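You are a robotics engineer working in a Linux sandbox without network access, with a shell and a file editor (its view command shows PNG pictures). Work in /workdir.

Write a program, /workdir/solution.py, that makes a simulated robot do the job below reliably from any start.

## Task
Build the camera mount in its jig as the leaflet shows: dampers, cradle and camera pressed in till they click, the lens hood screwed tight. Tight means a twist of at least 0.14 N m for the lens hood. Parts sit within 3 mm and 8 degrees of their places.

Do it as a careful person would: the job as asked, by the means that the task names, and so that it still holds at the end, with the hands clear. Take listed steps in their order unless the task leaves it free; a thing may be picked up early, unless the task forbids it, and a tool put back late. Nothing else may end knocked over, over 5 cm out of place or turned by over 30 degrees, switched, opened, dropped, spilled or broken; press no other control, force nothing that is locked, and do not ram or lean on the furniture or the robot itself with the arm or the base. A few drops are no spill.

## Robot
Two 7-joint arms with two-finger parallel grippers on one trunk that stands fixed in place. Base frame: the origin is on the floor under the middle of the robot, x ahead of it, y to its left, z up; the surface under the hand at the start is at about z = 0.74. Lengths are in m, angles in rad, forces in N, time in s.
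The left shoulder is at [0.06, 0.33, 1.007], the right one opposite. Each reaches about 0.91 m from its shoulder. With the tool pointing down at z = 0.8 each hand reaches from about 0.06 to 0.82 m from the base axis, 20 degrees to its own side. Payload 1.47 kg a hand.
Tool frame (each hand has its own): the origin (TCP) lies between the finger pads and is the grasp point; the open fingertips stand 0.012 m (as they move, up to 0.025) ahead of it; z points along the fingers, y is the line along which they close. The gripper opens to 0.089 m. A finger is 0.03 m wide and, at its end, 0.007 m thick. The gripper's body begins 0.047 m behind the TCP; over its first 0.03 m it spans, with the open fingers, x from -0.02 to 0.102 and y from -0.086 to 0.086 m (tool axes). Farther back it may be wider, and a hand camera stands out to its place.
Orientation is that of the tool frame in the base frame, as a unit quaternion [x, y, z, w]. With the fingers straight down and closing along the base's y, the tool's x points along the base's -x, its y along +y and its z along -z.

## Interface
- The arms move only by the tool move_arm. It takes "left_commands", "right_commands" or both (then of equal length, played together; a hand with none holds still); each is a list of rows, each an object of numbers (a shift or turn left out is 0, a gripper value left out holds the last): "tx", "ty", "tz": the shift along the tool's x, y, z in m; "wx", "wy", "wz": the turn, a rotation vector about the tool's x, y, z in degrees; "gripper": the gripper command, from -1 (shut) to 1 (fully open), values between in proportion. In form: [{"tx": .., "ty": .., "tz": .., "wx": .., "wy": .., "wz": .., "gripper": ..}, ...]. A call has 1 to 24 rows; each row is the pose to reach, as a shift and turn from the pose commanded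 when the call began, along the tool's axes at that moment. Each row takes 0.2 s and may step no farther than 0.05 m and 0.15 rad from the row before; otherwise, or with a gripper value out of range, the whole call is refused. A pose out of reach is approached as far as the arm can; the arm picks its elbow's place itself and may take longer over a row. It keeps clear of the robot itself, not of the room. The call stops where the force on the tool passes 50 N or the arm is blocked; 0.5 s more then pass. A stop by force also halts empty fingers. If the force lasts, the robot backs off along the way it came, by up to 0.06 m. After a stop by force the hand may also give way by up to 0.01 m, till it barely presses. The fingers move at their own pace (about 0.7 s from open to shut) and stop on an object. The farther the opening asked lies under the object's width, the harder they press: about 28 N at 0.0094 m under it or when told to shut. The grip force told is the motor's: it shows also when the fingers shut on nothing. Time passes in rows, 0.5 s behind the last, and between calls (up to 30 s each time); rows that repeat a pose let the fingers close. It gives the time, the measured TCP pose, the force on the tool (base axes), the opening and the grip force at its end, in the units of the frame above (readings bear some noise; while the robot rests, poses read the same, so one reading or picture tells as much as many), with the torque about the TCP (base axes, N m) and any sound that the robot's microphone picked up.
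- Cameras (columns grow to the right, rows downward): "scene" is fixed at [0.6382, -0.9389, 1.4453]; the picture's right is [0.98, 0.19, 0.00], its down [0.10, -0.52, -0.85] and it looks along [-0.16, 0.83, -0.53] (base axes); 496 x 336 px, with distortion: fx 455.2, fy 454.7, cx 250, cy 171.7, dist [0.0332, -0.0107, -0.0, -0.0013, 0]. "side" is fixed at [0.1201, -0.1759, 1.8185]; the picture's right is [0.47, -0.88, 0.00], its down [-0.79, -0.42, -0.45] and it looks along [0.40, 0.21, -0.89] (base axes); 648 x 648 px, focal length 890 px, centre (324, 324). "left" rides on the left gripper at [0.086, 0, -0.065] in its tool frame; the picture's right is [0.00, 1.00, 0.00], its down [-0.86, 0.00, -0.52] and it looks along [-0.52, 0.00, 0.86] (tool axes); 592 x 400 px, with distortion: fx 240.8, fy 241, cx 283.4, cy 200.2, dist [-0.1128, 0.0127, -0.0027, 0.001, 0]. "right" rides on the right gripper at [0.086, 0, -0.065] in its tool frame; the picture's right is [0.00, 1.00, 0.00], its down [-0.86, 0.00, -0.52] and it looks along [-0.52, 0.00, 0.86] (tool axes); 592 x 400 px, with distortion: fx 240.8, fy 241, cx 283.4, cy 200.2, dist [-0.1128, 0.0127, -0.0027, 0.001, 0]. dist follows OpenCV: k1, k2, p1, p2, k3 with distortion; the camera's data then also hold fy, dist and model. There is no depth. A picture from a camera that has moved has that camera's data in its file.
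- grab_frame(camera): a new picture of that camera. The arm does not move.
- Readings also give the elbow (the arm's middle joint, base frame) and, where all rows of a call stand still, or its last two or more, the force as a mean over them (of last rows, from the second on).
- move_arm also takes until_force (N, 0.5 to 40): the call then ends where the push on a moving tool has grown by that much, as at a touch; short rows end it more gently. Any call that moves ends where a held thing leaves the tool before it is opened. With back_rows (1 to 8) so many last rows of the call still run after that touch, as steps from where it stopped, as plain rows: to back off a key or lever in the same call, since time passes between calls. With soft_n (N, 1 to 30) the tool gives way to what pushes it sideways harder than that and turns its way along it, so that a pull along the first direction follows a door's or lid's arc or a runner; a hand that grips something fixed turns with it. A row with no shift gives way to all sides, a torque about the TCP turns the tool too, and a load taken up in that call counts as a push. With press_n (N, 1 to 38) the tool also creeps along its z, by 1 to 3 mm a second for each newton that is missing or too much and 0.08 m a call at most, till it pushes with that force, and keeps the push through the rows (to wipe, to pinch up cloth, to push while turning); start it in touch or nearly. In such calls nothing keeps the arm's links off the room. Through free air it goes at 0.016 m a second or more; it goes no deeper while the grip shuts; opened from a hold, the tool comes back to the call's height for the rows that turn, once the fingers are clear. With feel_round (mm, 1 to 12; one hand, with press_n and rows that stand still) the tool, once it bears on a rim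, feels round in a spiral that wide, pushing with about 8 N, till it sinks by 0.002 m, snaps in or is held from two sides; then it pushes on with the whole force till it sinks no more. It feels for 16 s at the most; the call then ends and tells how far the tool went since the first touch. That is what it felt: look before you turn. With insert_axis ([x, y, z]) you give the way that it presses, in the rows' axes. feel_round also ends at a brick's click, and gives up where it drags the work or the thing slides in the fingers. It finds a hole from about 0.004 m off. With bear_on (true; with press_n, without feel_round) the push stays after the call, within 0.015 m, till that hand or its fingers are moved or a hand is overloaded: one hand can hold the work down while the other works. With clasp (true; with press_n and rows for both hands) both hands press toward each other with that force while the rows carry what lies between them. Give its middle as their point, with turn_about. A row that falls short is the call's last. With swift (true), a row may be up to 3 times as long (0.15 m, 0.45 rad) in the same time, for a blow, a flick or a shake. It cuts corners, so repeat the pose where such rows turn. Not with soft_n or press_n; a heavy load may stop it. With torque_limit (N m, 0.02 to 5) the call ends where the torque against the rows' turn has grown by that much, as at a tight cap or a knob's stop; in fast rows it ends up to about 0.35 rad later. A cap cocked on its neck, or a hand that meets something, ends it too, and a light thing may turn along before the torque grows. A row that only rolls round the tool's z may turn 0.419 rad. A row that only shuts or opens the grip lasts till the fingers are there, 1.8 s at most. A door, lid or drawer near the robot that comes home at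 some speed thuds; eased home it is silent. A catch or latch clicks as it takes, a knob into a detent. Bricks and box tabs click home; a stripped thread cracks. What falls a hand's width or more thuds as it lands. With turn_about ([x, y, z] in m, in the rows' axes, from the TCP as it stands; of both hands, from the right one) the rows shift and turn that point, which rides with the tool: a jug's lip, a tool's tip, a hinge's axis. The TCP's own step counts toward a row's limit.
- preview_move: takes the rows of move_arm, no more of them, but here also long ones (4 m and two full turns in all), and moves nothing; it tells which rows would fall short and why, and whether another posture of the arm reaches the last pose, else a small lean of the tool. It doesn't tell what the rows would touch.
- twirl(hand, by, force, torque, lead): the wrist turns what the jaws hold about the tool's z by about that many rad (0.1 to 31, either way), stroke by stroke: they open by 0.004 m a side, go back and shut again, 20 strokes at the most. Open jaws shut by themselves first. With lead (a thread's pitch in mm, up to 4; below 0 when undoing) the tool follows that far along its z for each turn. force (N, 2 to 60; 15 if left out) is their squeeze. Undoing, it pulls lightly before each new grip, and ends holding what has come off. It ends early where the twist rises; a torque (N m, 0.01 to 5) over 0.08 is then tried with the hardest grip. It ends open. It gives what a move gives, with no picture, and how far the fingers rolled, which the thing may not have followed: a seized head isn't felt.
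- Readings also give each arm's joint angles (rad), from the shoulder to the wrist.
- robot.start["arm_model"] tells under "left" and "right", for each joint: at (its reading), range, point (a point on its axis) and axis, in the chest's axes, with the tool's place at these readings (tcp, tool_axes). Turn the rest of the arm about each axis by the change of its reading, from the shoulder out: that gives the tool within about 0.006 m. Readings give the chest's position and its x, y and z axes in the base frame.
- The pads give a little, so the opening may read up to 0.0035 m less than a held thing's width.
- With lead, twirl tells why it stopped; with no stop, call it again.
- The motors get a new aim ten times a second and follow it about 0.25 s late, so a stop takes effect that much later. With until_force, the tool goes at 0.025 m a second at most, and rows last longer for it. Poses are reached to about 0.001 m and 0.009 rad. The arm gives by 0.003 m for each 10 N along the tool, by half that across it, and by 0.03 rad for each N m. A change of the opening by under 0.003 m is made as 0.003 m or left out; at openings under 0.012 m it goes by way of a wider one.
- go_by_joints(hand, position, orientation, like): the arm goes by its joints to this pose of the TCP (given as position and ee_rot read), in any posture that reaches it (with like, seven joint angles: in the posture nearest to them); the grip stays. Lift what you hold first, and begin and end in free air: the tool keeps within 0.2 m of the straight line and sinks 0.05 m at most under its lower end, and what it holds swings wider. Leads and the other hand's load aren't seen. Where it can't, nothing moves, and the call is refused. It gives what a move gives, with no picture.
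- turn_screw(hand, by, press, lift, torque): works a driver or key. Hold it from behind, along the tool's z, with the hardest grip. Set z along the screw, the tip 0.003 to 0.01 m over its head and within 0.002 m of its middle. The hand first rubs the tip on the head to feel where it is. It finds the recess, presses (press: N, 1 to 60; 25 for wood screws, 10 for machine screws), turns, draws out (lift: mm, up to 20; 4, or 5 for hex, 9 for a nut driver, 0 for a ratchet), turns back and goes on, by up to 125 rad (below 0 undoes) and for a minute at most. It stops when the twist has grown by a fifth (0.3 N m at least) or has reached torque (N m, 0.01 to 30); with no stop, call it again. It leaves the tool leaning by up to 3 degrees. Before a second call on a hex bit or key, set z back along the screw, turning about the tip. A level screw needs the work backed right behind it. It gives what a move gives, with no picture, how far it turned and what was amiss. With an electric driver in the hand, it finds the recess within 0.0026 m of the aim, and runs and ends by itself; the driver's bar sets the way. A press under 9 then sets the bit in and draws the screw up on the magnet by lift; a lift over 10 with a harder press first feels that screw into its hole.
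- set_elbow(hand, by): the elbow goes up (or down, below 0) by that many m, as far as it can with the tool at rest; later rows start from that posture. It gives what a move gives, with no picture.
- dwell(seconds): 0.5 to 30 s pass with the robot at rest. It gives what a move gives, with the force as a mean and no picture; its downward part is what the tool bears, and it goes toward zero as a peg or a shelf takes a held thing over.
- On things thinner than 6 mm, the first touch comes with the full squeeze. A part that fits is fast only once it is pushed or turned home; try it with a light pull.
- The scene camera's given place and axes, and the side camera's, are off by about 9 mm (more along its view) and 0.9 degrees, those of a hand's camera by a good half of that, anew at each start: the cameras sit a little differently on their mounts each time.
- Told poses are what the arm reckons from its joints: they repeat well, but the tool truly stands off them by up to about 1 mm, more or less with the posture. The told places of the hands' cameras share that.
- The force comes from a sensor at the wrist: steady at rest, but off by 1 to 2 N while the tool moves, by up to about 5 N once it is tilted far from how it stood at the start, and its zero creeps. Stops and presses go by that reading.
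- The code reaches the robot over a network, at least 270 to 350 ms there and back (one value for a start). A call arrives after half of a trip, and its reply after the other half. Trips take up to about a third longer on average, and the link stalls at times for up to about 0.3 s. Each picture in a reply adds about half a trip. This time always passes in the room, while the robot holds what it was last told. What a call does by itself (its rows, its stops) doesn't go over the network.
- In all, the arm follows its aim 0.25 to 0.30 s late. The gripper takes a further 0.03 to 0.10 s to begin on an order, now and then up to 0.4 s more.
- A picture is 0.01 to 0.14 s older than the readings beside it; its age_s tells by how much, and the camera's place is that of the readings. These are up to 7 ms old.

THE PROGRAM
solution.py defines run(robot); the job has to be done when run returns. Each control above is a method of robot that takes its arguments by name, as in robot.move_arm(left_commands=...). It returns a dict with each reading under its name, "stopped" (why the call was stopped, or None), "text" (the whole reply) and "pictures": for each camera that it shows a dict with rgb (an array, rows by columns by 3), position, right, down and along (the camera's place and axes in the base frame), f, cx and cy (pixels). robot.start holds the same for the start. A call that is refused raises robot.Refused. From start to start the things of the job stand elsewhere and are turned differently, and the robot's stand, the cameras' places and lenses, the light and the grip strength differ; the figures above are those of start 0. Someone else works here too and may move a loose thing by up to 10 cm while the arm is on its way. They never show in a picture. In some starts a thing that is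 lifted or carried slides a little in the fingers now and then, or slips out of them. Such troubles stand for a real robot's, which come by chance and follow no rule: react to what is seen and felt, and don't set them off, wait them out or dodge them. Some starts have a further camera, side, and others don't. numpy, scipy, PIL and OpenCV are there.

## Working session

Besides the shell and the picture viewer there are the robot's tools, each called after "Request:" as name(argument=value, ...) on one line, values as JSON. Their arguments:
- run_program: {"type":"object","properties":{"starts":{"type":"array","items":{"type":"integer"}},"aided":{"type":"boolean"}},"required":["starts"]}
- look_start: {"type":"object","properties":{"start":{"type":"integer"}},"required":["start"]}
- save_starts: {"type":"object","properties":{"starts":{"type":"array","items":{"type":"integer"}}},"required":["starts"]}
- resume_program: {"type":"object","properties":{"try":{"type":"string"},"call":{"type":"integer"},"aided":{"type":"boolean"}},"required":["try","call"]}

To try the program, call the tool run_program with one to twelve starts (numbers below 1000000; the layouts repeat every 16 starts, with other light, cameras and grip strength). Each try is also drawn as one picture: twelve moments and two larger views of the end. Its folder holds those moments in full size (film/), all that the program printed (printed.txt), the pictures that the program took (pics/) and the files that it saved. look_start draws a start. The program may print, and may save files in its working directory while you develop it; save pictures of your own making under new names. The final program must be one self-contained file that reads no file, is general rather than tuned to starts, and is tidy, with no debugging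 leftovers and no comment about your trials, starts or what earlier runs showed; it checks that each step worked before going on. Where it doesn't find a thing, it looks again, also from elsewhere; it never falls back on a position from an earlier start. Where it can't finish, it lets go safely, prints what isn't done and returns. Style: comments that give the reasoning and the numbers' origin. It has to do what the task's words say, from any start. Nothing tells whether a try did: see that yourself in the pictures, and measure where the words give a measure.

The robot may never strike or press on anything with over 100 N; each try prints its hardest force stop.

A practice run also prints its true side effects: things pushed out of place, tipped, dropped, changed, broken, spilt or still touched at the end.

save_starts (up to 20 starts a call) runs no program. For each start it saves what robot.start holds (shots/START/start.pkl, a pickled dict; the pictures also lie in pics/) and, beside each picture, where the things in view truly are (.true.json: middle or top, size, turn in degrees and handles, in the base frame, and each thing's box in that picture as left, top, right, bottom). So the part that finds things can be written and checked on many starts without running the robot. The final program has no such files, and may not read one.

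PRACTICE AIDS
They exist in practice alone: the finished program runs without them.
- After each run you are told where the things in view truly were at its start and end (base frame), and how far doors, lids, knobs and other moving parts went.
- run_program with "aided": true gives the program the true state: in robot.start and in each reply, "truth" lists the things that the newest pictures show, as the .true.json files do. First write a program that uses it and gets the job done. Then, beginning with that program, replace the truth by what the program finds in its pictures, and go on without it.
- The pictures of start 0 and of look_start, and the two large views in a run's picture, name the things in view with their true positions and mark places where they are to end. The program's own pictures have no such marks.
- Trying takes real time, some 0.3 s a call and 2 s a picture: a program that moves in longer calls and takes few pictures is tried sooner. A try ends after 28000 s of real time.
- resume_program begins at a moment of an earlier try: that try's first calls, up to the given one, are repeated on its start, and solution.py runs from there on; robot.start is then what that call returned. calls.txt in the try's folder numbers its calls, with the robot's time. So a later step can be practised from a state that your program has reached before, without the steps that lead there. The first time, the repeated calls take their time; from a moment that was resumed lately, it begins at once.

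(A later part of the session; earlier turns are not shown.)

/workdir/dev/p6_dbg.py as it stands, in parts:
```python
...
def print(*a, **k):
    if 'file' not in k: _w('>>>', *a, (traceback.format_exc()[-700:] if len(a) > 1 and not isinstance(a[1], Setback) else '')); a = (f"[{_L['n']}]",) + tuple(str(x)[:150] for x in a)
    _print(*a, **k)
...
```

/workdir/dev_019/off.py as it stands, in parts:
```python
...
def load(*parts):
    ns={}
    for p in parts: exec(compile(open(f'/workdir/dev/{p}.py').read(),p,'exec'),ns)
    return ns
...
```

```bash
cd /workdir; sed -n 290,630p dev/p5_job.py
```

```text
        hand, options = hand_skin(round(grasp.opening / MM)), []
        for turn in kind.turns:
            T = P @ turn @ grasp.tool
            if angle(T[:3, 2], -UP) < 48 and arm.stretch(T) < 0.725:
                room = min(self.table.room(apply(shifted(T, rise * way_out(T)), hand)) for rise in (0, 0.02))
                if room:
                    cost = grasp.cost + arm.strain(T) + 20 / room + 12 * abs(T[2, 1])
                    options.append(Hold(arm, kind, grasp, P @ turn, cost))
        return next((hold for hold in sorted(options, key=lambda hold: hold.cost)
                     if all(arm.posture(shifted(hold.tool, rise * UP)) is not None for rise in (0, CLEAR))), None)

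    def hold_at_seat(self, arm, kind, grasp):
        holds = []
        for seat in self.open_seats(kind):
            hold = self.hold(arm, kind, grasp, self.plate @ seat)
            if hold:
                hold.seat = seat
                holds.append(hold)
        return cheapest(holds)

    def plan(self, kind, P, endings):
        """The best pick of a part at P from which it can be fitted, by that hand or after a hand-over."""
        picks = []
        for arm, grasp in itertools.product(self.arms.values(), kind.grasps):
            ending = endings.get((arm, grasp))
            if grasp.use == "pass":
                ending = endings[self.arms[OTHER[arm.name]], kind.grasps[0]]
            pick = ending and self.hold(arm, kind, grasp, P)
            if pick:
                pick.cost += ending.cost
                picks.append(pick)
        return cheapest(picks)

    def resting_place(self, arm, kind, grasp, endings=None):
        """A hold that sets the part down in the open; with `endings`, so that it can be fitted from there."""
        size = max(np.linalg.norm(piece, axis=1).max() for piece in kind.solid)
        spots = [spot for spot in self.table.free_spots(size + 0.025) if spot[0] > 0.41]   # not at the table's edge
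        for spot in sorted(spots, key=lambda spot: flat_distance(spot, np.array([0.5, 0])))[:60:3]:
            holds = [self.hold(arm, kind, grasp, pose(np.r_[spot, self.table.level - lowest(kind, pose(rotation=R))], R))
                     for R in kind.rests[::1 if kind is DAMPERS else 2]]
            for hold in sorted(filter(None, holds), key=lambda hold: hold.cost)[:3]:
                if endings is None or self.plan(kind, hold.place, endings):
                    return hold
        return None

    # -- handling

    def sight(self, arm, kind, P, spread):
        """Correct a resting part's pose by one picture."""
        P, share = fit(kind.layers, [arm.look()], P, (spread, spread, 0.01, 0.01, 0.01, spread), reach=3 + 2 * spread)
        if share < 0.7 * kind.sure:
            raise Setback(f"the {kind.name} is not where it was")
        return P

    def close_in(self, hold):
        """Bring the open fingers round a part, with a look from above and one from there."""
        arm, kind, grasp = hold.arm, hold.kind, hold.grasp
        top = max(self.table.level + CLEAR, max(piece[:, 2].max() for piece in moved(hold.place, kind.solid)) + 0.012)
        out = way_out(hold.tool) * (top - apply(hold.tool, hand_skin(round(grasp.opening / MM)))[:, 2].min())
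        self.travel(self.use(arm), shifted(hold.tool, out + UP * 0.005))
        arm.grip(grasp.opening)
        hold.place = self.sight(arm, kind, hold.place, 3)
        arm.settle(shifted(hold.tool, out))
        if arm.feel(-out, 2.5 * MM):
            raise Setback(f"the fingers met something on the way to the {kind.name}")
        hold.place = self.sight(arm, kind, hold.place, 1)
        arm.settle(hold.tool)

    def seize(self, arm, kind, grasp):
        arm.grip(0)
        if abs(arm.gap - grasp.gap) > 2.5 * MM:
            raise Setback(f"the fingers missed the {kind.name}")
        arm.load = Hold(arm, kind, grasp, inv(grasp.tool))

    def pick(self, hold):
        self.close_in(hold)
        self.seize(hold.arm, hold.kind, hold.grasp)
        self.leads[hold.kind] = [lead for lead in self.leads[hold.kind] if flat_distance(lead, hold.place[:3, 3]) > 0.012]

    def let_go(self, arm):
        opening, arm.load = arm.load.grasp.opening, None
        arm.grip(opening)

    def see_load(self, arm):
        """Measure the part in the fingers, where it may have slid; returns the picture."""
        load, view = arm.load, arm.look()
        if abs(arm.gap - load.grasp.gap) > 3 * MM:
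            raise Setback(f"the {load.kind.name} has slipped")
        # Over the dark assembly the camera's body is told by its lightness.  Little of a held part
        # shows, so each guess of how far it slid down and swung between the pads is tried by itself.
        layers = [("light" if name == "pale" else name, *rest) for name, *rest in load.kind.layers]
        P, share = None, 0
        for swung, slid in itertools.product((0, 6, -6, 14, -14), (0, 3, 6, 10)):
            guess = shifted(view.tool @ pose(rotation=about("y", swung)) @ load.place, -way_out(view.tool) * slid * MM)
            spread = (0.4, 0.3, 0.8, 0.1, 0.7, 0.1) if P is None else (0.8, 0.3, 2, 0.1, 3, 0.1)
            tried = fit(layers, [view], guess, spread, view.tool[:3, :3], 4)
            if P is None or tried[1] > share + 0.1:
                P, share = tried
            if share > 0.9 * load.kind.sure:
                break
        if share < 0.6 * load.kind.sure:
            raise Setback(f"the {load.kind.name} is not seen in the fingers")
        load.place = inv(view.tool) @ P
        view.fingers += moved(P, load.kind.solid)
        return view

    def set_down(self, hold):
        if hold is None:
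            raise Setback("there is no free place on the table")
        arm = hold.arm
        self.travel(arm, shifted(hold.place @ inv(arm.load.place), UP * CLEAR))
        arm.line(shifted(hold.place @ inv(arm.load.place), UP * 0.025))
        arm.feel(-UP * 0.03, 1.4 * MM)
        self.let_go(arm)
        self.leads[hold.kind].insert(0, hold.place[:3, 3])

    def hand_over(self, giver):
        """Pass a damper, held by its ball, to the other hand, which takes it by the stem.

        The hands lean 45 degrees toward each other; the taker has its camera below, out of the giver's way.
        """
        taker, grasp = self.arms[OTHER[giver.name]], DAMPERS.grasps[0]
        hand = hand_skin(round(grasp.opening / MM))
        for x, height, heading in itertools.product((0.46, 0.5, 0.42), (0.11, 0.14), (0, 15, -15, 30, -30)):
            taking = pose((x, 0, self.table.level + height), attitude(-taker.side * 90 + heading, -45))
            D = taking @ inv(grasp.tool)
            giving = max((D @ turn @ inv(giver.load.place) for turn in DAMPERS.turns),
                         key=lambda T: T[:3, 2] @ taking[:3, 0])
            stations = [taking @ pose((0, y, z)) for y, z in ((0, -0.14), (-0.04, -0.05), (0.04, -0.05), (0, 0))]
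            if all(arm.posture(T) is not None and self.table.room(apply(T, hand)) >= 9
                   for arm, T in [(giver, giving), (giver, giving @ pose((0, 0, -0.1)))] + [(taker, T) for T in stations]):
                break
        else:
            raise Setback("the hands have no place to meet")
        self.travel(giver, giving)
        taker.grip(grasp.opening)
        self.travel(taker, stations[0])
        try:
            D = giver.tool @ inv(giving) @ D
            views = []
            for T in stations[1:3]:
                taker.line(T, 0.02)
                views.append(taker.look())
                views[-1].fingers += moved(giver.tool, fingers(giver.gap)[:2])
            D, share = fit(DAMPERS.layers, views, D, (3, 3, 3, 6, 6, 0.01), D[:3, :3], reach=10)
            if share < 0.6 * DAMPERS.sure:
                raise Setback("the damper is not seen in the fingers")
            taker.line(D @ grasp.tool @ pose((0, 0, -0.02)), 0.02)
            if taker.feel(taker.tool[:3, 2] * 0.02):
                raise Setback("the hands touched")
            taker.settle(D @ grasp.tool)
            self.seize(taker, DAMPERS, grasp)
        except Setback:
            taker.grip(grasp.opening)
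            taker.line(taker.tool @ pose((0, 0, -0.14)), 0.02)
            self.park(taker)
            raise
        self.let_go(giver)
        giver.line(giver.tool @ pose((0, 0, -0.1)), 0.02)
        self.park(giver)
        return taker

    def press(self, arm, unloaded, goal_height, limit):
        """Push the load down till it clicks or the force reaches the limit, then take the push off.

        Returns whether it clicked and how far over its goal it stood.  In its lead-in a part
        stops 1 to 3 mm short; if it bears 7 N more than 5 mm short, it is on the rim.  The
        arm gives like a spring (1.3 N/mm) and slides outward as it does, so each step leans
        0.3 toward the shoulder, and it yields 0.25 mm to each newton felt from the side.
        """
        start, heard, sent = arm.tool[:3, 3], len(arm.sounds), np.zeros(3)
        inward = unit((arm.shoulder - start) * [1, 1, 0])
        for _ in range(25):
            push, short = arm.force - unloaded, (arm.tool @ arm.load.place)[2, 3] - goal_height
            clicked = any("snap" in sound for sound in arm.sounds[heard:])
            if clicked or push[2] > (min(limit, 7) if short > 5 * MM else limit):
                break
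            step = (0.3 * inward * (push[2] > 1) - UP) * 3 * MM + 0.25 * MM * push * [1, 1, 0]
            sent += step
            arm.unhindered(arm.nudge(step))
        arm.nudge(0.95 * (arm.tool[:3, 3] - start - sent), 4 * MM)
        return clicked, short

    def insert(self, arm):
        """Put the load in a free seat."""
        load, kind = arm.load, arm.load.kind
        hold = self.hold_at_seat(arm, kind, load.grasp)
        if hold is None:
            raise Setback(f"no seat for the {kind.name} is in reach")
        seat, height = inv(self.plate) @ hold.place, hold.place[2, 3]

        def over_rim(by):
            return shifted(self.plate @ seat @ inv(load.place), UP * (kind.lead_in + by))

        self.travel(arm, over_rim(0.03))
        for _ in range(3):
            self.remeasure([self.see_load(arm)], 0.5)
            arm.line(over_rim(0.005), 0.012)
            self.remeasure([self.see_load(arm)], 0.5)
            arm.settle(over_rim(0.005))
            unloaded = arm.force
            arm.feel(-UP * (kind.lead_in + 0.007), 1.3 * MM)
            clicked, short = self.press(arm, unloaded, height, kind.push)
            if short > 5 * MM and not clicked:
                heard = len(arm.sounds)
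                arm.rows([np.eye(4)] * 3, press_n=10, feel_round=3.5, insert_axis=(arm.tool[:3, :3].T @ -UP).tolist())
                clicked = any("snap" in sound for sound in arm.sounds[heard:])
                clicked = clicked or self.press(arm, unloaded, height, kind.push)[0]
            if clicked or kind is HOODS:
                break
            arm.line(shifted(arm.tool, UP * 0.03), 0.012)
        else:
            raise Setback(f"the {kind.name} did not click")
        self.let_go(arm)
        self.fitted.append((kind, hold.seat))
        self.update_table()
        self.inspect(arm)

    def mount(self, kind):
        """Fit one part; one that can't be fitted from where it lies is first set down in the open."""
        P = self.find(kind)
        endings = {(arm, grasp): self.hold_at_seat(arm, kind, grasp)
                   for arm in self.arms.values() for grasp in kind.grasps if grasp.use == "fit"}
        pick = self.plan(kind, P, endings)
        if pick:
            fitter = self.arms[OTHER[pick.arm.name]] if pick.grasp.use == "pass" else pick.arm
            if fitter is not self.measured_by:
                self.inspect(fitter)
            self.pick(pick)
            self.insert(self.hand_over(pick.arm) if pick.grasp.use == "pass" else pick.arm)
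            return
        picks = [self.hold(arm, kind, grasp, P) for arm in self.arms.values() for grasp in kind.grasps]
        for pick in sorted(filter(None, picks), key=lambda pick: pick.cost)[:4]:
            place = self.resting_place(pick.arm, kind, pick.grasp, endings)
            if place:
                self.pick(pick)
                self.set_down(place)
                return
        raise Setback(f"no hand can get at the {kind.name}")

    def screw(self):
        """Screw the hood down its thread (0.8 mm a turn, 3 turns) and measure the twist that it then holds.

        The strokes keep to the middle of the wrist's range, since at its ends the elbow would swing round.
        """
        hood = self.plate @ HOODS.seats[0]
        hold = cheapest(self.hold(arm, HOODS, HOODS.grasps[0], hood) for arm in self.arms.values())
        if hold is None:
            raise Setback("no hand can stand upright over the hood")
        arm = hold.arm
        if arm is not self.measured_by:
            self.inspect(arm)
        self.close_in(hold)
        axis = hold.tool[:3, 3]
        for _ in range(12):
            arm.line(pose(np.r_[axis[:2], arm.tool[2, 3]], attitude(180 + arm.bearing(hood) + 75)))
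            stopped = arm.call("twirl", hand=arm.name, by=np.radians(150), force=15, torque=0.18, lead=0.8)
            arm.unhindered(stopped, "twist")
            self.screwed += arm.reply["fingers rolled"]
            if stopped:
                break
        if self.screwed < 4 * np.pi:
            arm.call("twirl", hand=arm.name, by=-self.screwed - np.pi, force=40, lead=-0.8)
            arm.grip(hold.grasp.opening)
            self.screwed = 0
            raise Setback("the lens hood seized early, cocked on its thread")
        self.seize(arm, HOODS, hold.grasp)
        unloaded = arm.read("torque")[2]
        for _ in range(25):
            arm.unhindered(arm.rows([pose(rotation=about("z", 0.6))] * 3))      # up to 0.15 N m more each time
            twist = abs(arm.read("torque")[2] - unloaded)
            if twist > 0.185:                           # the 0.14 asked for, and twice the sensor's noise
                break
        self.let_go(arm)
        if twist <= 0.185:
            raise Setback("the lens hood is not tight")
        self.tight = True
        self.inspect(arm)

    def recover(self):
        """After a setback: set down what is still held, open the fingers, and see where a lost part fell."""
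        for arm in self.arms.values():
            if not arm.parked:
                arm.call("dwell", seconds=0.5)          # for fresh readings
                if arm.load and arm.gap < 3 * MM:
                    arm.load, self.leads = None, None
                if arm.load:
                    self.set_down(self.resting_place(arm, arm.load.kind, arm.load.grasp))
                elif arm.read("grip_force") > 5:
                    arm.grip(arm.gap + 0.014)

    def withdraw(self, arm):
        """Get the hand clear; a part for which no free place was reached is lowered onto what is below."""
        if arm.load:
            arm.feel(-UP * 0.15)
            self.let_go(arm)
        self.park(arm)

    def undone(self):
        return ([f"a {kind.name} is not fitted" for kind in KINDS for _ in self.open_seats(kind)]
                + ["the lens hood is not tight"] * (not self.tight))

    def advance(self):
        """Do the next thing that is to be done."""
        missing = [kind for kind in KINDS if self.open_seats(kind)]
        if not self.calibrated:
            self.get_bearings()
        elif self.leads is None:
            self.take_stock(self.survey())
        elif missing:
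            self.mount(missing[0])
        else:
            self.screw()

    def attempt(self, step, *arguments):
        """Run a step and tell whether it worked; unreadable pictures show up as errors in the arithmetic."""
        try:
            step(*arguments)
        except (Setback, self.refused, ValueError, cv2.error) as trouble:
            print("Setback:", trouble)
            self.setbacks, self.measured_by = self.setbacks + 1, None
            return False
        return True


def run(robot):
    job, well = Job(robot), True
    for _ in range(70):                 # a smooth job takes nine steps
        if well and not job.undone():
            break
        well = job.attempt(job.advance if well else job.recover)
    if not well:
        job.attempt(job.recover)
    for arm in job.arms.values():
        if not job.attempt(job.withdraw, arm):
            job.attempt(job.withdraw, arm)
    print("Not done: " + "; ".join(job.undone()) if job.undone() else "The camera mount is built.")
```

```bash
cd /workdir; cat tr.sh; cat dev/rv.py; cat dev/ed.py; grep -h -E "fit (remeasure|in_seat)|INSERT|PICK|SCREW|view .* (peek|see_load)" runs/020_start13/trace.txt | cut -c1-170 | head -70
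```

```text
#!/bin/bash
# tr.sh RUN FROM TO [all]
awk -v a=$2 -v b=$3 '{n=substr($0,2,4)+0} n>=a&&n<=b' runs/$1/trace.txt | { if [ "$4" = all ]; then cat; else grep -v '   \. '; fi; } | sed 's/<mount//; s/<insert//; s/look_from<//; s/STOP stopped in row/STOP/; s/^\[ *\([0-9]*\) *[0-9.]*\]/\1/; s/  */ /g; s/\[ /[/g' | cut -c1-${W:-175}
# replay views of a run
from off import *
import sys
ALL=('p0_head','p1_arm','p1b_shapes','p2_view','p3_table','p4_parts','p5_job')
ns=load(*ALL); globals().update(ns)
np.set_printoptions(suppress=True,precision=2,linewidth=200)
def views(run,which=None):
    d=pickle.load(open(f'/workdir/runs/{run}/log.pkl','rb')); arms={h:FakeArm(h) for h in('left','right')}; V={}
    for e in d['log']: arms[e['cam']].mount=e['mount']
    first=set()
    for i,e in enumerate(d['log']):
        if which is not None and i not in which and e['cam'] in first: continue
        first.add(e['cam'])
        a=arms[e['cam']]; a.tool=e['tool']; a.gap=e['gap']; p=dict(e['pic']); p['rgb']=cv2.imdecode(p['rgb'],1)
        v=View(p,a,a.tool); v.tag=e['tag']; v.truth=e['truth']; v.raw=p['rgb']; v.plate=e['plate']; v.load=e['load']; V[i]=v
    return d,V
KN={k.name:k for k in KINDS}
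def sub(p,*pairs):
    p='/workdir/dev/'+p+'.py'; s=open(p).read()
    for a,b in pairs:
        if isinstance(a,tuple):
            i=s.index(a[0]); j=s.index(a[1],i) if a[1] else len(s); s=s[:i]+b+s[j:]
        else:
            assert a in s,(p,a); s=s.replace(a,b)
    open(p,'w').write(s)
[  44   98.2] PICK left damper grasp 1 fit cost 7.4 roll 7 lean 10
[  52  114.2] INSERT
[  56  118.8]    view 20 see_load<insert<mount
[  56  118.8]   fit remeasure share 0.97 moved [-0.4  0.5  0.1] turn [ 0. -0.  0.] plate at [629.5  40.4 766.2] tilt 0.0 ERR [-0.5  0.4  0.2] truetilt 0 yaw 0.1
[  58  121.2]    view 21 see_load<insert<mount
[  58  121.2]   fit remeasure share 0.95 moved [ 0.  -0.1  0.1] turn [ 0.  -0.  -0.1] plate at [629.6  40.3 766.3] tilt 0.0 ERR [-0.4  0.3  0.3] truetilt 0 yaw -0.1
[  74  148.1]   fit in_seat share 1.00 moved [ 0.2 -0.5  1.8] turn [-1.3  0.7  0.2] damper at [648.7  -3.2 780. ] tilt 1.5 ERR [-0.3 -0.2  2. ] truetilt 0
[  74  148.1]   fit remeasure share 1.00 moved [ 0.4 -0.4  0.5] turn [-0.   0.  -0.3] plate at [630.   39.9 766.8] tilt 0.0 ERR [-0.  -0.1  0.8] truetilt 0 yaw -0.3
[  78  153.3] PICK left damper grasp 1 fit cost 5.9 roll 1 lean 10
[  87  170.7] INSERT
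[  91  175.8]    view 28 see_load<insert<mount
[  91  175.8]   fit remeasure share 1.00 moved [-0.1 -0.1  0. ] turn [ 0.  -0.   0.1] plate at [629.8  39.8 766.8] tilt 0.0 ERR [-0.2 -0.2  0.8] truetilt 0 yaw -0.2
[  93  178.3]    view 29 see_load<insert<mount
[  93  178.3]   fit remeasure share 0.95 moved [-0.  0.  0.] turn [ 0. -0.  0.] plate at [629.8  39.9 766.8] tilt 0.0 ERR [-0.2 -0.1  0.8] truetilt 0 yaw -0.2
[ 107  202.2]   fit in_seat share 1.00 moved [ 0.2 -0.3  1. ] turn [-0.8  1.   0.7] damper at [648.9  -3.5 779.8] tilt 1.3 ERR [-0.1 -0.5  1.8] truetilt 0
[ 107  202.2]   fit in_seat share 1.00 moved [ 0.7 -0.5  0.7] turn [ 2.3 -0.9 -0.3] damper at [649.7  82.3 779.5] tilt 2.5 ERR [-0.3 -0.7  1.5] truetilt 0
[ 107  202.2]   fit remeasure share 1.00 moved [ 0.4 -0.2 -0.5] turn [-0.   0.  -0.4] plate at [630.3  39.7 766.3] tilt 0.0 ERR [ 0.3 -0.3  0.3] truetilt 0 yaw 0.4
[ 111  207.1] PICK left damper grasp 0 fit cost 3.6 roll 4 lean 0
[ 119  223.7] INSERT
[ 123  228.6]    view 36 see_load<insert<mount
[ 123  228.6]   fit remeasure share 1.00 moved [-0.1  0.   0.1] turn [-0.  -0.   0.1] plate at [630.1  39.7 766.4] tilt 0.0 ERR [ 0.1 -0.3  0.4] truetilt 0 yaw 0.5
[ 125  230.8]    view 37 see_load<insert<mount
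[ 125  230.8]   fit remeasure share 1.00 moved [-0.2 -0.2  0.1] turn [-0.  -0.   0.1] plate at [629.9  39.5 766.5] tilt 0.0 ERR [-0.1 -0.5  0.5] truetilt 0 yaw 0.5
[ 141  257.5]   fit in_seat share 1.00 moved [0.2 0.5 1.3] turn [-0.8  0.6 -0.1] damper at [648.7  -3.2 779.9] tilt 1.0 ERR [-0.3 -0.2  1.9] truetilt 0
[ 141  257.5]   fit in_seat share 1.00 moved [-0.5  0.4  1.1] turn [ 2.5 -0.1 -0.6] damper at [648.8  82.8 779.6] tilt 2.5 ERR [-0.2 -0.2  1.6] truetilt 0
[ 141  257.5]   fit in_seat share 1.00 moved [-0.4  0.2  1.3] turn [ 2.6  1.  -1.1] damper at [610.8  82.9 779.8] tilt 2.7 ERR [-0.2 -0.1  1.8] truetilt 0
[ 141  257.5]   fit remeasure share 1.00 moved [-0.2  0.4  0.2] turn [-0.   0.   0.4] plate at [629.7  39.9 766.7] tilt 0.0 ERR [-0.3 -0.1  0.7] truetilt 0 yaw -0.1
[ 145  263.6] PICK left damper grasp 0 fit cost 3.7 roll 1 lean 0
[ 154  280.2] INSERT
[ 160  289.6]    view 44 see_load<insert<mount
[ 160  289.6]   fit remeasure share 1.00 moved [ 0.3 -0.2 -0. ] turn [ 0. -0. -0.] plate at [630.   39.7 766.7] tilt 0.0 ERR [ 0.  -0.3  0.7] truetilt 0 yaw -0.1
[ 162  292.9]    view 45 see_load<insert<mount
[ 162  292.9]   fit remeasure share 1.00 moved [-0.2  0.   0. ] turn [ 0. -0.  0.] plate at [629.9  39.7 766.8] tilt 0.0 ERR [-0.1 -0.3  0.8] truetilt 0 yaw -0.1
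[ 182  327.7]   fit in_seat share 1.00 moved [-0.3  0.   0.8] turn [-1.2  0.6 -0. ] damper at [648.5  -3.3 779.6] tilt 1.3 ERR [ 0.5 -0.3  1.6] truetilt 0
[ 182  327.7]   fit in_seat share 1.00 moved [0.6 0.  0.8] turn [ 2.7 -0.3 -0.5] damper at [649.5  82.7 779.6] tilt 2.7 ERR [-0.5 -0.3  1.6] truetilt 0
[ 182  327.7]   fit in_seat share 1.00 moved [0.6 0.5 0.8] turn [ 2.   0.7 -1.5] damper at [611.5  83.2 779.6] tilt 2.1 ERR [-0.5  0.2  1.6] truetilt 0
[ 182  327.7]   fit in_seat share 1.00 moved [-0.4  0.5  0.9] turn [-1.8  1.7 -0. ] damper at [610.4  -2.7 779.6] tilt 2.5 ERR [0.4 0.3 1.6] truetilt 0
[ 182  327.7]   fit remeasure share 1.00 moved [0.1 0.2 0.2] turn [ 0.  -0.  -0.7] plate at [629.9  39.9 767. ] tilt 0.0 ERR [-0.1 -0.1  1. ] truetilt 0 yaw 0.2
[ 186  334.6] PICK left cradle grasp 0 fit cost 4.5 roll 37 lean 0
[ 193  350.6] INSERT
[ 196  356.0]    view 52 see_load<insert<mount
[ 196  356.0]   fit remeasure share 1.00 moved [ 0.1 -0.4 -0.1] turn [ 0.  -0.   0.1] plate at [630.   39.6 766.9] tilt 0.0 ERR [-0.  -0.4  0.9] truetilt 0 yaw 0.3
[ 198  358.4]    view 53 see_load<insert<mount
[ 198  358.4]   fit remeasure share 1.00 moved [ 0.2  0.2 -0.1] turn [ 0. -0. -0.] plate at [630.2  39.7 766.8] tilt 0.0 ERR [ 0.2 -0.3  0.8] truetilt 0 yaw 0.3
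[ 214  387.1]   fit in_seat share 1.00 moved [-0.1 -0.   0.2] turn [-0.  -0.3  0.1] cradle at [630.   39.7 792.5] tilt 0.3 ERR [ 0.  -0.3  0.5] truetilt 0 yaw 0.4
[ 214  387.1]   fit remeasure share 1.00 moved [-0.1 -0.   0.2] turn [-0.  -0.   0.1] plate at [630.   39.7 766.9] tilt 0.0 ERR [ 0.  -0.3  0.9] truetilt 0 yaw 0.4
[ 224  409.4]   fit in_seat share 1.00 moved [-0.9  1.6  0.1] turn [-0.  -0.9 -0. ] cradle at [629.2  41.3 792.5] tilt 0.9 ERR [-0.8  1.3  0.5] truetilt 0 yaw 0.4
[ 224  409.4]   fit remeasure share 1.00 moved [-0.7  1.6  0.1] turn [-0. -0. -0.] plate at [629.3  41.3 767. ] tilt 0.0 ERR [-0.7  1.3  1. ] truetilt 0 yaw 0.3
[ 224  409.4] PICK right camera grasp 12 fit cost 13.3 roll -37 lean 20
[ 231  423.8] INSERT
[ 234  427.4]    view 62 see_load<insert<mount
[ 234  427.4]   fit remeasure share 1.00 moved [-0.3  0.1  0. ] turn [-0. -0.  0.] plate at [629.   41.4 767. ] tilt 0.0 ERR [-1.   1.4  1. ] truetilt 0 yaw 0.3
[ 236  430.0]    view 63 see_load<insert<mount
[ 236  430.0]   fit remeasure share 1.00 moved [-0.1 -0.  -0. ] turn [-0.  0.  0.] plate at [628.9  41.3 767. ] tilt 0.0 ERR [-1.1  1.3  1. ] truetilt 0 yaw 0.4
[ 260  471.9]   fit in_seat share 0.69 moved [0.1 0.2 0.2] turn [ 0.  -0.3  0.1] camera at [629.   41.5 815.2] tilt 0.3 ERR [-1.   1.5  1.2] truetilt 0 yaw 0.5
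[ 260  471.9]   fit remeasure share 0.69 moved [0.  0.2 0.1] turn [-0.  -0.   0.1] plate at [629.   41.5 767.1] tilt 0.0 ERR [-1.   1.5  1.1] truetilt 0 yaw 0.5
[ 274  501.5]   fit in_seat share 0.66 moved [ 0.8 -1.4  0.7] turn [-0.   0.1 -0.5] camera at [629.8  40.1 815.8] tilt 0.1 ERR [-0.2  0.1  1.8] truetilt 0 yaw -0.0
[ 274  501.5]   fit remeasure share 0.66 moved [ 0.9 -1.4  0.6] turn [ 0.   0.  -0.5] plate at [629.9  40.1 767.7] tilt 0.0 ERR [-0.1  0.1  1.7] truetilt 0 yaw 0.0
[ 274  501.5] PICK left lens hood grasp 0 fit cost 5.4 roll -0 lean 0
[ 282  518.1] INSERT
[ 287  524.9]    view 72 see_load<insert<mount
[ 287  524.9]   fit remeasure share 0.50 moved [ 0.2 -0.5  0. ] turn [ 0.  0. -0.] plate at [630.1  39.6 767.7] tilt 0.0 ERR [ 0.1 -0.4  1.7] truetilt 0 yaw -0.0
[ 289  527.2]    view 73 see_load<insert<mount
[ 289  527.2]   fit remeasure share 0.33 moved [-0.3  0.1  0.1] turn [-0.  -0.  -0.6] plate at [629.8  39.7 767.8] tilt 0.0 ERR [-0.2 -0.3  1.8] truetilt 0 yaw -0.6
[ 301  547.4]   fit in_seat share 0.93 moved [ 0.3 -0.1 -1.1] turn [-0.8 -0.1  1.2] lens hood at [630.3  39.5 847.6] tilt 0.8 ERR [-0.7  0.5  0.6] truetilt 0
[ 301  547.4]   fit remeasure share 0.93 moved [ 0.2 -0.  -0.9] turn [-0.   0.   0.4] plate at [630.3  39.6 766.8] tilt 0.0 ERR [ 0.3 -0.4  0.8] truetilt 0 yaw -0.6
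[ 301  547.4] SCREW
[ 339  698.6]   fit in_seat share 0.90 moved [-0.1  0.4 -2.9] turn [-0.9  0.1  0.6] lens hood at [630.1  40.  844.9] tilt 0.9 ERR [ 0.1 -0.   0.9] truetilt 0
[ 339  698.6]   fit remeasure share 0.89 moved [-0.3  0.6 -2.4] turn [-0.   0.   0.1] plate at [630.   40.2 764.3] tilt 0.0 ERR [-0.   0.2 -1.7] truetilt 0 yaw 0.5
```

```bash
cd /workdir; for s in 4 2 0 14 9 27; do echo "== $s"; grep -n ">>>" runs/020_start$s/trace.txt | cut -c1-120 | head -12; done; cat dev/moves.py
```

```text
== 4
342:[ 247  434.0] >>> Setback: the right hand has no free way 
447:[ 331  660.0] >>> The camera mount is built. 
448:[ 331  660.0] >>> sim 660 s, cpu 41 s, 78 views 
== 2
300:[ 216  438.7] >>> Setback: the damper did not click 
334:[ 242  481.8] >>> Setback: the damper is not in its seat 
444:[ 313  605.4] >>> Setback: the damper did not click 
447:[ 314  606.8] >>> Setback: the right hand has no free way 
450:[ 315  609.0] >>> Setback: the right hand has no free way 
453:[ 316  611.4] >>> Setback: the right hand has no free way 
456:[ 317  613.6] >>> Setback: the right hand has no free way 
459:[ 318  616.0] >>> Setback: the right hand has no free way 
462:[ 319  618.4] >>> Setback: the right hand has no free way 
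465:[ 320  620.6] >>> Setback: the right hand has no free way 
468:[ 321  622.8] >>> Setback: the right hand has no free way 
471:[ 322  625.0] >>> Setback: the right hand has no free way 
== 0
357:[ 259  460.1] >>> Setback: no hand can get at the lens hood 
462:[ 341  681.3] >>> The camera mount is built. 
463:[ 341  681.3] >>> sim 681 s, cpu 44 s, 84 views 
== 14
122:[ 101  241.1] >>> Setback: the right arm was stopped (stopped in row 11 (right hand): the held thing left the tool; 
410:[ 314  647.7] >>> Setback: the right arm was stopped (stopped in row 8 (right hand): the held thing left the tool; t
461:[ 353  723.8] >>> Setback: the cradle has slipped 
515:[ 392  809.5] >>> Setback: the damper is not in its seat 
539:[ 415  862.0] >>> Setback: no loose damper was where it had been seen 
557:[ 431  894.9] >>> Setback: no loose damper was where it had been seen 
574:[ 446  925.7] >>> Setback: no loose damper was where it had been seen 
591:[ 461  955.1] >>> Setback: no loose damper was where it had been seen 
608:[ 476  985.6] >>> Setback: no loose damper was where it had been seen 
625:[ 491 1014.7] >>> Setback: no loose damper was where it had been seen 
642:[ 506 1045.7] >>> Setback: no loose damper was where it had been seen 
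659:[ 521 1074.5] >>> Setback: no loose damper was where it had been seen 
== 9
231:[ 173  327.7] >>> Setback: the left arm was stopped (stopped in row 3 (left hand): the held thing left the tool; the
534:[ 405  871.9] >>> Setback: the lens hood is not in its seat 
602:[ 456  968.5] >>> Setback: the lens hood is not in its seat 
663:[ 500 1052.3] >>> Setback: the lens hood is not in its seat 
689:[ 521 1090.6] >>> Setback: the camera is not in its seat 
697:[ 528 1101.6] >>> Setback: no loose camera was where it had been seen 
713:[ 542 1130.6] >>> Setback: no loose camera was where it had been seen 
736:[ 563 1178.2] >>> Setback: no loose camera was where it had been seen 
757:[ 582 1222.2] >>> Setback: no loose camera was where it had been seen 
773:[ 596 1252.3] >>> Setback: no loose camera was where it had been seen 
796:[ 617 1301.0] >>> Setback: no loose camera was where it had been seen 
817:[ 636 1343.6] >>> Setback: no loose camera was where it had been seen 
== 27
326:[ 238  481.3] >>> Setback: the damper is not in its seat 
410:[ 283  575.6] >>> Setback: the damper is not seen in the fingers 
428:[ 298  606.7] >>> Setback: no hand can get at the damper 
442:[ 310  633.3] >>> Setback: no hand can get at the damper 
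449:[ 315  644.3] >>> Setback: no hand can get at the damper 
456:[ 320  653.5] >>> Setback: no hand can get at the damper 
463:[ 325  661.7] >>> Setback: no hand can get at the damper 
470:[ 330  671.0] >>> Setback: no hand can get at the damper 
477:[ 335  681.0] >>> Setback: no hand can get at the damper 
484:[ 340  692.1] >>> Setback: no hand can get at the damper 
491:[ 345  702.0] >>> Setback: no hand can get at the damper 
498:[ 350  710.8] >>> Setback: no hand can get at the damper 
# when did things truly move (between views)
import sys,pickle,re,numpy as np
for run in sys.argv[2:]:
    L=pickle.load(open(f'/workdir/runs/{run}/log.pkl','rb'))['log']; call={int(m.group(2)):int(m.group(1)) for m in re.finditer(r'^\[ *(\d+) +[\d.]+\] +view (\d+) ',open(f'/workdir/runs/{run}/trace.txt').read(),re.M)}
    last=None; n=0
    for i,e in enumerate(L):
        for t in e['truth'] or []:
            if sys.argv[1] in t['name']:
                now=np.r_[np.array(t['centre'])*1e3,t['tilt'],t['yaw']]
                if last is None or np.abs(now-last).max()>1.5:
                    if n<8: print(run,'view',i,'call',call[i],e['tag'][:30],now)
                    last=now; n+=1
```

```bash
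cd /workdir; ls runs/020_start4; cat runs/020_start4/printed.txt | head -20; python3 - <<'E'
import pickle
d=pickle.load(open('/workdir/runs/020_start4/log.pkl','rb'))
for t in d['log'][3]['truth']: print({k:v for k,v in t.items() if k not in('box',)})
E
```

```text
calls.txt
film
film.png
log.pkl
pics
printed.txt
solution.py
trace.txt
[247] Setback: the right hand has no free way
[331] The camera mount is built.
[331] sim 660 s, cpu 41 s, 78 views
{'name': 'rubber damper', 'centre': [0.743, 0.3, 0.76], 'size': [0.019, 0.019, 0.04], 'yaw': 115.0, 'tilt': 0, 'foot_top_z': [0.74, 0.78]}
{'name': 'rubber damper', 'centre': [0.44, 0.162, 0.76], 'size': [0.019, 0.019, 0.04], 'yaw': 83.0, 'tilt': 0, 'foot_top_z': [0.74, 0.78]}
{'name': 'rubber damper', 'centre': [0.759, 0.397, 0.76], 'size': [0.019, 0.019, 0.04], 'yaw': -15.0, 'tilt': 0, 'foot_top_z': [0.74, 0.78]}
{'name': 'rubber damper', 'centre': [0.524, 0.126, 0.76], 'size': [0.019, 0.019, 0.04], 'yaw': -16.0, 'tilt': 0, 'foot_top_z': [0.74, 0.78]}
{'name': 'camera cradle', 'centre': [0.655, -0.262, 0.747], 'size': [0.108, 0.058, 0.013], 'yaw': 99.0, 'tilt': 0, 'foot_top_z': [0.74, 0.753]}
{'name': 'mapping camera', 'centre': [0.801, -0.187, 0.766], 'size': [0.058, 0.04, 0.052], 'yaw': 159.0, 'tilt': 0, 'foot_top_z': [0.74, 0.792]}
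{'name': 'lens hood', 'centre': [0.728, 0.083, 0.749], 'size': [0.041, 0.041, 0.018], 'yaw': 7.0, 'tilt': 0, 'foot_top_z': [0.74, 0.758]}
{'name': 'cradle rest', 'centre': [0.6, -0.1, 0.747], 'size': [0.07, 0.068, 0.014], 'yaw': -90.0, 'tilt': 0, 'foot_top_z': [0.74, 0.754]}
```

```bash
cd /workdir; W=170 ./tr.sh 020_start4 236 250 all; echo; W=170 ./tr.sh 020_start2 306 316 all; echo;  W=170 ./tr.sh 020_start2 200 243 all | cut -c1-170
```

```text
236 view 63 see_load
236 fit see_load share 0.70 moved [-0.1 -0.4 -0.8] turn [0.3 0. 0. ] camera at [632.6 89.8 827.7] tilt 0.1 ERR [1.6 0.8 2.7] truetilt 1 yaw -0.6
236 fit remeasure share 1.00 moved [0.3 0.2 0.1] turn [0. 0. 0.2] plate at [631.6 90.2 766.2] tilt 0.0 ERR [1.6 0.2 0.2] truetilt 0 yaw 0.3
237 . r line<settle p[631.6 81.2 850.6] F[0.1 0.3 -1.4] Tz0.02 g39.9 q3 0.94 q7 -0.77 
238 . r line<settle p[631. 82.3 850.1] F[-0.1 0.3 -1.5] Tz0.01 g39.9 q3 0.93 q7 -0.75 
239 . r nudge<feel p[631. 82.7 839.5] F[0. 0.4 0.6] Tz0.02 g39.9 q3 0.92 q7 -0.75 STOP 13 (right hand): the force on the tool changed by as much as was asked; the command
239 CONTACT camera [-0.4 0.5 4. ]
240 . r nudge<press p[630.8 82.6 839.5] F[0.1 0.2 3.7] Tz0.02 g39.9 q3 0.92 q7 -0.75 
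241 . r nudge<press p[630.8 82.7 839.4] F[-0.4 -0.3 6.2] Tz0.05 g39.9 q3 0.92 q7 -0.75 
242 . r nudge<press p[630.6 82.4 839.3] F[-0.1 0.3 9.3] Tz0.02 g39.9 q3 0.92 q7 -0.75 
243 . r nudge<press p[630.6 82.3 839.2] F[0.1 0.2 12.4] Tz0.03 g39.9 q3 0.92 q7 -0.75 
244 . r nudge<press p[630.4 82.2 839. ] F[0.3 -0.2 15.7] Tz0.03 g39.9 q3 0.92 q7 -0.75 
245 . r nudge<press p[630.3 82.4 838. ] F[1.2 1.6 18.1] Tz0.01 g39.9 q3 0.92 q7 -0.75 {'heard': 'snap'} 
246 . r nudge<press p[630.6 82.6 838.1] F[-0.6 -0.4 2.4] Tz0.01 g39.9 q3 0.92 q7 -0.75 
246 PRESSED camera True 2.7 [-0.6 0.5 2.7]
247 . r grip<let_go p[630.6 82.4 836.8] F[-0. 0.1 0.7] Tz0.02 g54.3 q3 0.92 q7 -0.75 
247 >>> Setback: the right hand has no free way 
248 . r recover p[630.7 82.3 836.9] F[0.1 0.3 0.1] Tz0.01 g54.3 q3 0.92 q7 -0.75 
249 . r line<travel<park<use<peek<find p[631.5 81.7 856.4] F[0.1 0.2 -0.1] Tz0.03 g54.3 q3 0.93 q7 -0.76 
250 . r line<travel<park<use<peek<find p[526.7 -288.9 970.2] F[0.3 0.6 0. ] Tz0.0 g54.3 q3 1.10 q7 -0.65 

306 . r nudge<press p[599.1 -7.2 814. ] F[2.4 1.4 9.5] Tz0.05 g7.2 q3 0.09 q7 0.12 
307 . r nudge<press p[599.8 -6.8 813.6] F[1.8 1.3 13. ] Tz0.06 g7.2 q3 0.09 q7 0.12 
308 . r nudge<press p[599.9 -6.7 813.5] F[1.3 0.2 16.9] Tz0.07 g7.2 q3 0.09 q7 0.12 
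309 . r nudge<press p[600.1 -6.8 813.2] F[0.6 -0.2 20.3] Tz0.07 g7.2 q3 0.09 q7 0.12 
310 . r nudge<press p[600.3 -6.8 813.1] F[0.9 -0.5 22.4] Tz0.05 g7.2 q3 0.09 q7 0.13 
311 . r nudge<press p[600.9 -6.6 812.8] F[0.9 -0.4 25.3] Tz0.06 g7.2 q3 0.09 q7 0.13 
312 . r nudge<press p[602.6 -6.5 812.6] F[3.2 0.4 0.8] Tz0.05 g7.2 q3 0.09 q7 0.12 
312 PRESSED damper False -8.9 [6. 2.8 -9.6]
313 . r line p[601.3 -6.2 841.6] F[0. 0. -1.] Tz0.02 g7.2 q3 0.10 q7 0.11 
313 >>> Setback: the damper did not click 
314 . r recover p[601.2 -6.3 841.2] F[-0. -0.1 -0.9] Tz0.02 g7.2 q3 0.10 q7 0.11 
314 SETDOWN right damper grasp 0 fit cost 1.9 roll -7 lean 0 [450. -40. 760.4]
314 >>> Setback: the right hand has no free way 
315 . r recover p[601.2 -6.3 841.2] F[-0. -0.1 -0.9] Tz0.02 g7.2 q3 0.10 q7 0.11 
315 SETDOWN right damper grasp 0 fit cost 1.9 roll -7 lean 0 [450. -40. 760.4]
315 >>> Setback: the right hand has no free way 
316 . r recover p[601.2 -6.3 841.2] F[0. -0.1 -0.9] Tz0.03 g7.2 q3 0.10 q7 0.11 
316 SETDOWN right damper grasp 0 fit cost 1.9 roll -7 lean 0 [450. -40. 760.4]
316 >>> Setback: the right hand has no free way 

200 . l nudge<press p[649.8 -4.3 817.7] F[-0.6 0. 9.1] Tz0.01 g7.2 q3 0.01 q7 0.64 
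201 . l nudge<press p[649.5 -3.9 817.8] F[0.4 -1.3 1.7] Tz0.0 g7.2 q3 0.01 q7 0.63 
201 PRESSED damper False 5.8 [-0.2 0. 6. ]
202 . l insert p[649.5 -5.2 818. ] F[-1.2 -0.7 7.3] Tz0.01 g7.2 q3 0.01 q7 0.64 
202 CONTACT damper [0.2 -1.2 6.2]
203 . l nudge<press p[649.2 -5.5 818. ] F[1.2 0.9 5.9] Tz0.01 g7.2 q3 0.01 q7 0.64 
203 PRESSED damper False 6.1 [-0.2 -1.5 6.2]
204 . l line p[646.6 -6.4 842.8] F[-0.2 -0.3 -0.7] Tz0.0 g7.2 q3 0.01 q7 0.63 
205 view 52 see_load
205 fit see_load share 0.76 moved [0.1 0.1 0.2] turn [-0. 0.9 0. ] damper at [650.5 -6.4 810.2] tilt 0.8 ERR [-0.5 -1.4 -0.8] truetilt 3
205 fit remeasure share 0.86 moved [-0.5 0.4 -0. ] turn [-0. -0. -0.3] plate at [631.7 38.6 766.9] tilt 0.0 ERR [1.7 -1.4 0.9] truetilt 0 yaw 2.9
206 . l line p[647.8 -3.7 825. ] F[-0.1 -0.4 -0.5] Tz0.01 g7.2 q3 0.01 q7 0.64 
207 view 53 see_load
207 fit see_load share 0.73 moved [0.2 -0.1 -0.1] turn [-0. 0.4 0. ] damper at [653. -3.9 792.6] tilt 0.3 ERR [-0. -1.9 -0.4] truetilt 4
207 fit remeasure share 0.84 moved [0. 0. -0.] turn [-0. 0. 0.] plate at [631.8 38.6 766.8] tilt 0.0 ERR [1.8 -1.4 0.8] truetilt 0 yaw 3.0
208 . l nudge<feel p[648.4 -4. 818. ] F[0. -0.7 0. ] Tz0.01 g7.2 q3 0.01 q7 0.64 STOP 9 (left hand): the force on the tool changed by as much as was asked; the commanded 
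208 CONTACT damper [0.2 -0.4 6.5]
209 . l nudge<press p[648.6 -4.2 817.9] F[-1.8 0.3 3.8] Tz0.02 g7.2 q3 0.00 q7 0.64 
210 . l nudge<press p[648.5 -4.1 817.9] F[-1. -0.5 6.4] Tz0.01 g7.2 q3 0.01 q7 0.64 
211 . l nudge<press p[648.3 -4.2 817.8] F[-0.7 0.1 9.6] Tz0.02 g7.2 q3 0.00 q7 0.64 
212 . l nudge<press p[648.2 -4. 818. ] F[0.1 -0.8 1.8] Tz0.0 g7.2 q3 0.00 q7 0.64 
212 PRESSED damper False 6.2 [-0. -0.4 6.5]
213 . l insert p[647.4 -3.5 817.4] F[-1.5 -0.7 7.2] Tz0.01 g7.2 q3 0.00 q7 0.64 
213 CONTACT damper [-0.6 -0.2 5.9]
214 . l nudge<press p[647.5 -3.4 817.4] F[-0.8 -1.5 7.9] Tz0.0 g7.2 q3 0.01 q7 0.64 
214 PRESSED damper False 5.7 [-0.5 -0.1 5.9]
215 . l line p[647.1 -0.9 840.6] F[-0.5 -0.5 -0.9] Tz0.01 g7.2 q3 0.01 q7 0.64 
216 . l line p[647.4 -3.2 846.4] F[0.1 -0.3 -0.7] Tz0.01 g7.2 q3 0.00 q7 0.64 
216 >>> Setback: the damper did not click 
217 . l recover p[647.6 -3.5 846.9] F[-0.2 -0.3 -0.6] Tz0.01 g7.2 q3 0.00 q7 0.64 
217 SETDOWN left damper grasp 0 fit cost 1.8 roll 6 lean 0 [490. 20. 760.4]
218 . l line<travel<set_down<recover p[647.7 -3.5 856. ] F[-0.2 -0.2 -0.6] Tz0.0 g7.2 q3 0.01 q7 0.64 
219 . l line<travel<set_down<recover p[647. -3.7 883.1] F[-0.1 -0.4 -0.5] Tz0.0 g7.2 q3 0.01 q7 0.63 
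220 . l line<travel<set_down<recover p[485.6 22.9 882.3] F[-0.2 -0.3 -0.8] Tz0.01 g7.2 q3 0.16 q7 0.16 
221 . l line<travel<set_down<recover p[486.1 22.1 855.6] F[-0.3 -0.4 -0.4] Tz0.02 g7.2 q3 0.16 q7 0.17 
222 . l line<set_down<recover p[485.2 22.6 818.1] F[-0.2 -0.5 -0.6] Tz0.01 g7.2 q3 0.15 q7 0.19 
223 . l nudge<feel<set_down<recover p[485.7 22.2 792. ] F[-0.2 -0.4 -0.3] Tz0.01 g7.2 q3 0.14 q7 0.20 STOP 21 (left hand): the force on the tool changed by as much as was
224 . l grip<let_go<set_down<recover p[485.7 22.2 791.9] F[-0.2 -0.3 -0.4] Tz0.01 g24.0 q3 0.14 q7 0.20 
225 . l line<travel<peek<find p[485.3 22.7 829.6] F[-0.1 -0.2 -0.7] Tz0.01 g24.0 q3 0.15 q7 0.18 
226 . l line<travel<peek<find p[416.3 39.6 861. ] F[-0.3 -0.4 -0.7] Tz0.01 g24.0 q3 0.30 q7 -0.65 
227 . l grip<peek<find p[416.1 39.6 861.3] F[-0.2 -0.3 -0.6] Tz0.01 g88.8 q3 0.30 q7 -0.65 
228 view 54 peek<find
229 . l line<travel<peek<find p[526. 89.1 859.9] F[-0.4 -0.1 -0.6] Tz0.01 g88.8 q3 0.21 q7 -0.84 
230 view 55 peek<find
230 FOUND damper at [492.9 17.1 760.4] tilt 0.0 ERR [-0.1 -0.9 0.4] truetilt 0
231 . l line<travel<peek<inspect p[555.1 46.9 873.9] F[-0.4 -0.2 -0.4] Tz0.0 g88.8 q3 0.18 q7 -0.55 
232 view 56 peek<inspect
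233 . l line<travel<peek<inspect p[656.6 111.7 872.9] F[-0.3 -0.5 -0.5] Tz0.02 g88.8 q3 0.14 q7 -0.74 
234 view 57 peek<inspect
234 fit in_seat share 1.00 moved [-4.3 0.9 1.2] turn [-0.4 1. -0.3] damper at [610.7 -4.3 780. ] tilt 1.0 ERR [-0.3 -1.3 2. ] truetilt 0
234 fit in_seat share 1.00 moved [-0.1 0.9 1.3] turn [1. 0.3 -0.4] damper at [610.5 81.5 780.2] tilt 1.0 ERR [-0.5 -1.5 2.2] truetilt 0
234 fit in_seat share 1.00 moved [-0.2 -1. 1.5] turn [2. -0.8 -0.5] damper at [648.4 81.5 780.4] tilt 2.2 ERR [-0.6 -1.5 2.4] truetilt 0
235 . l line<travel<peek<inspect p[587.2 -22.9 873.6] F[0. -0.1 -0.5] Tz0.02 g88.8 q3 -0.14 q7 0.74 
236 view 58 peek<inspect
237 . l line<travel<peek<inspect p[579.9 96.5 872.8] F[-0.1 -0.6 -0.7] Tz0.02 g88.8 q3 -0.17 q7 0.56 
238 view 59 peek<inspect
238 fit in_seat share 1.00 moved [-4.3 1. 0.5] turn [-0.5 0.9 -0.5] damper at [610.7 -4.3 779.3] tilt 1.0 ERR [-0.3 -1.3 1.3] truetilt 0
239 . l line<travel<peek<inspect p[569.8 83.3 873.5] F[-0.2 -0.1 -0.5] Tz0.01 g88.8 q3 0.21 q7 -1.23 
240 view 60 peek<inspect
241 . l line<travel<peek<inspect p[689.6 90.6 873.2] F[-0.2 -0.2 -0.3] Tz0.0 g88.8 q3 0.14 q7 -1.27 
242 view 61 peek<inspect
242 fit in_seat share 1.00 moved [-4.3 1.2 1. ] turn [-0. 0.5 0.5] damper at [610.7 -4.1 779.9] tilt 0.5 ERR [-0.3 -1.1 1.9] truetilt 0
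242 >>> Setback: the damper is not in its seat 
243 . l recover p[689.2 90.1 873.4] F[-0.2 -0.3 -0.4] Tz0.01 g88.8 q3 0.14 q7 -1.27 
```

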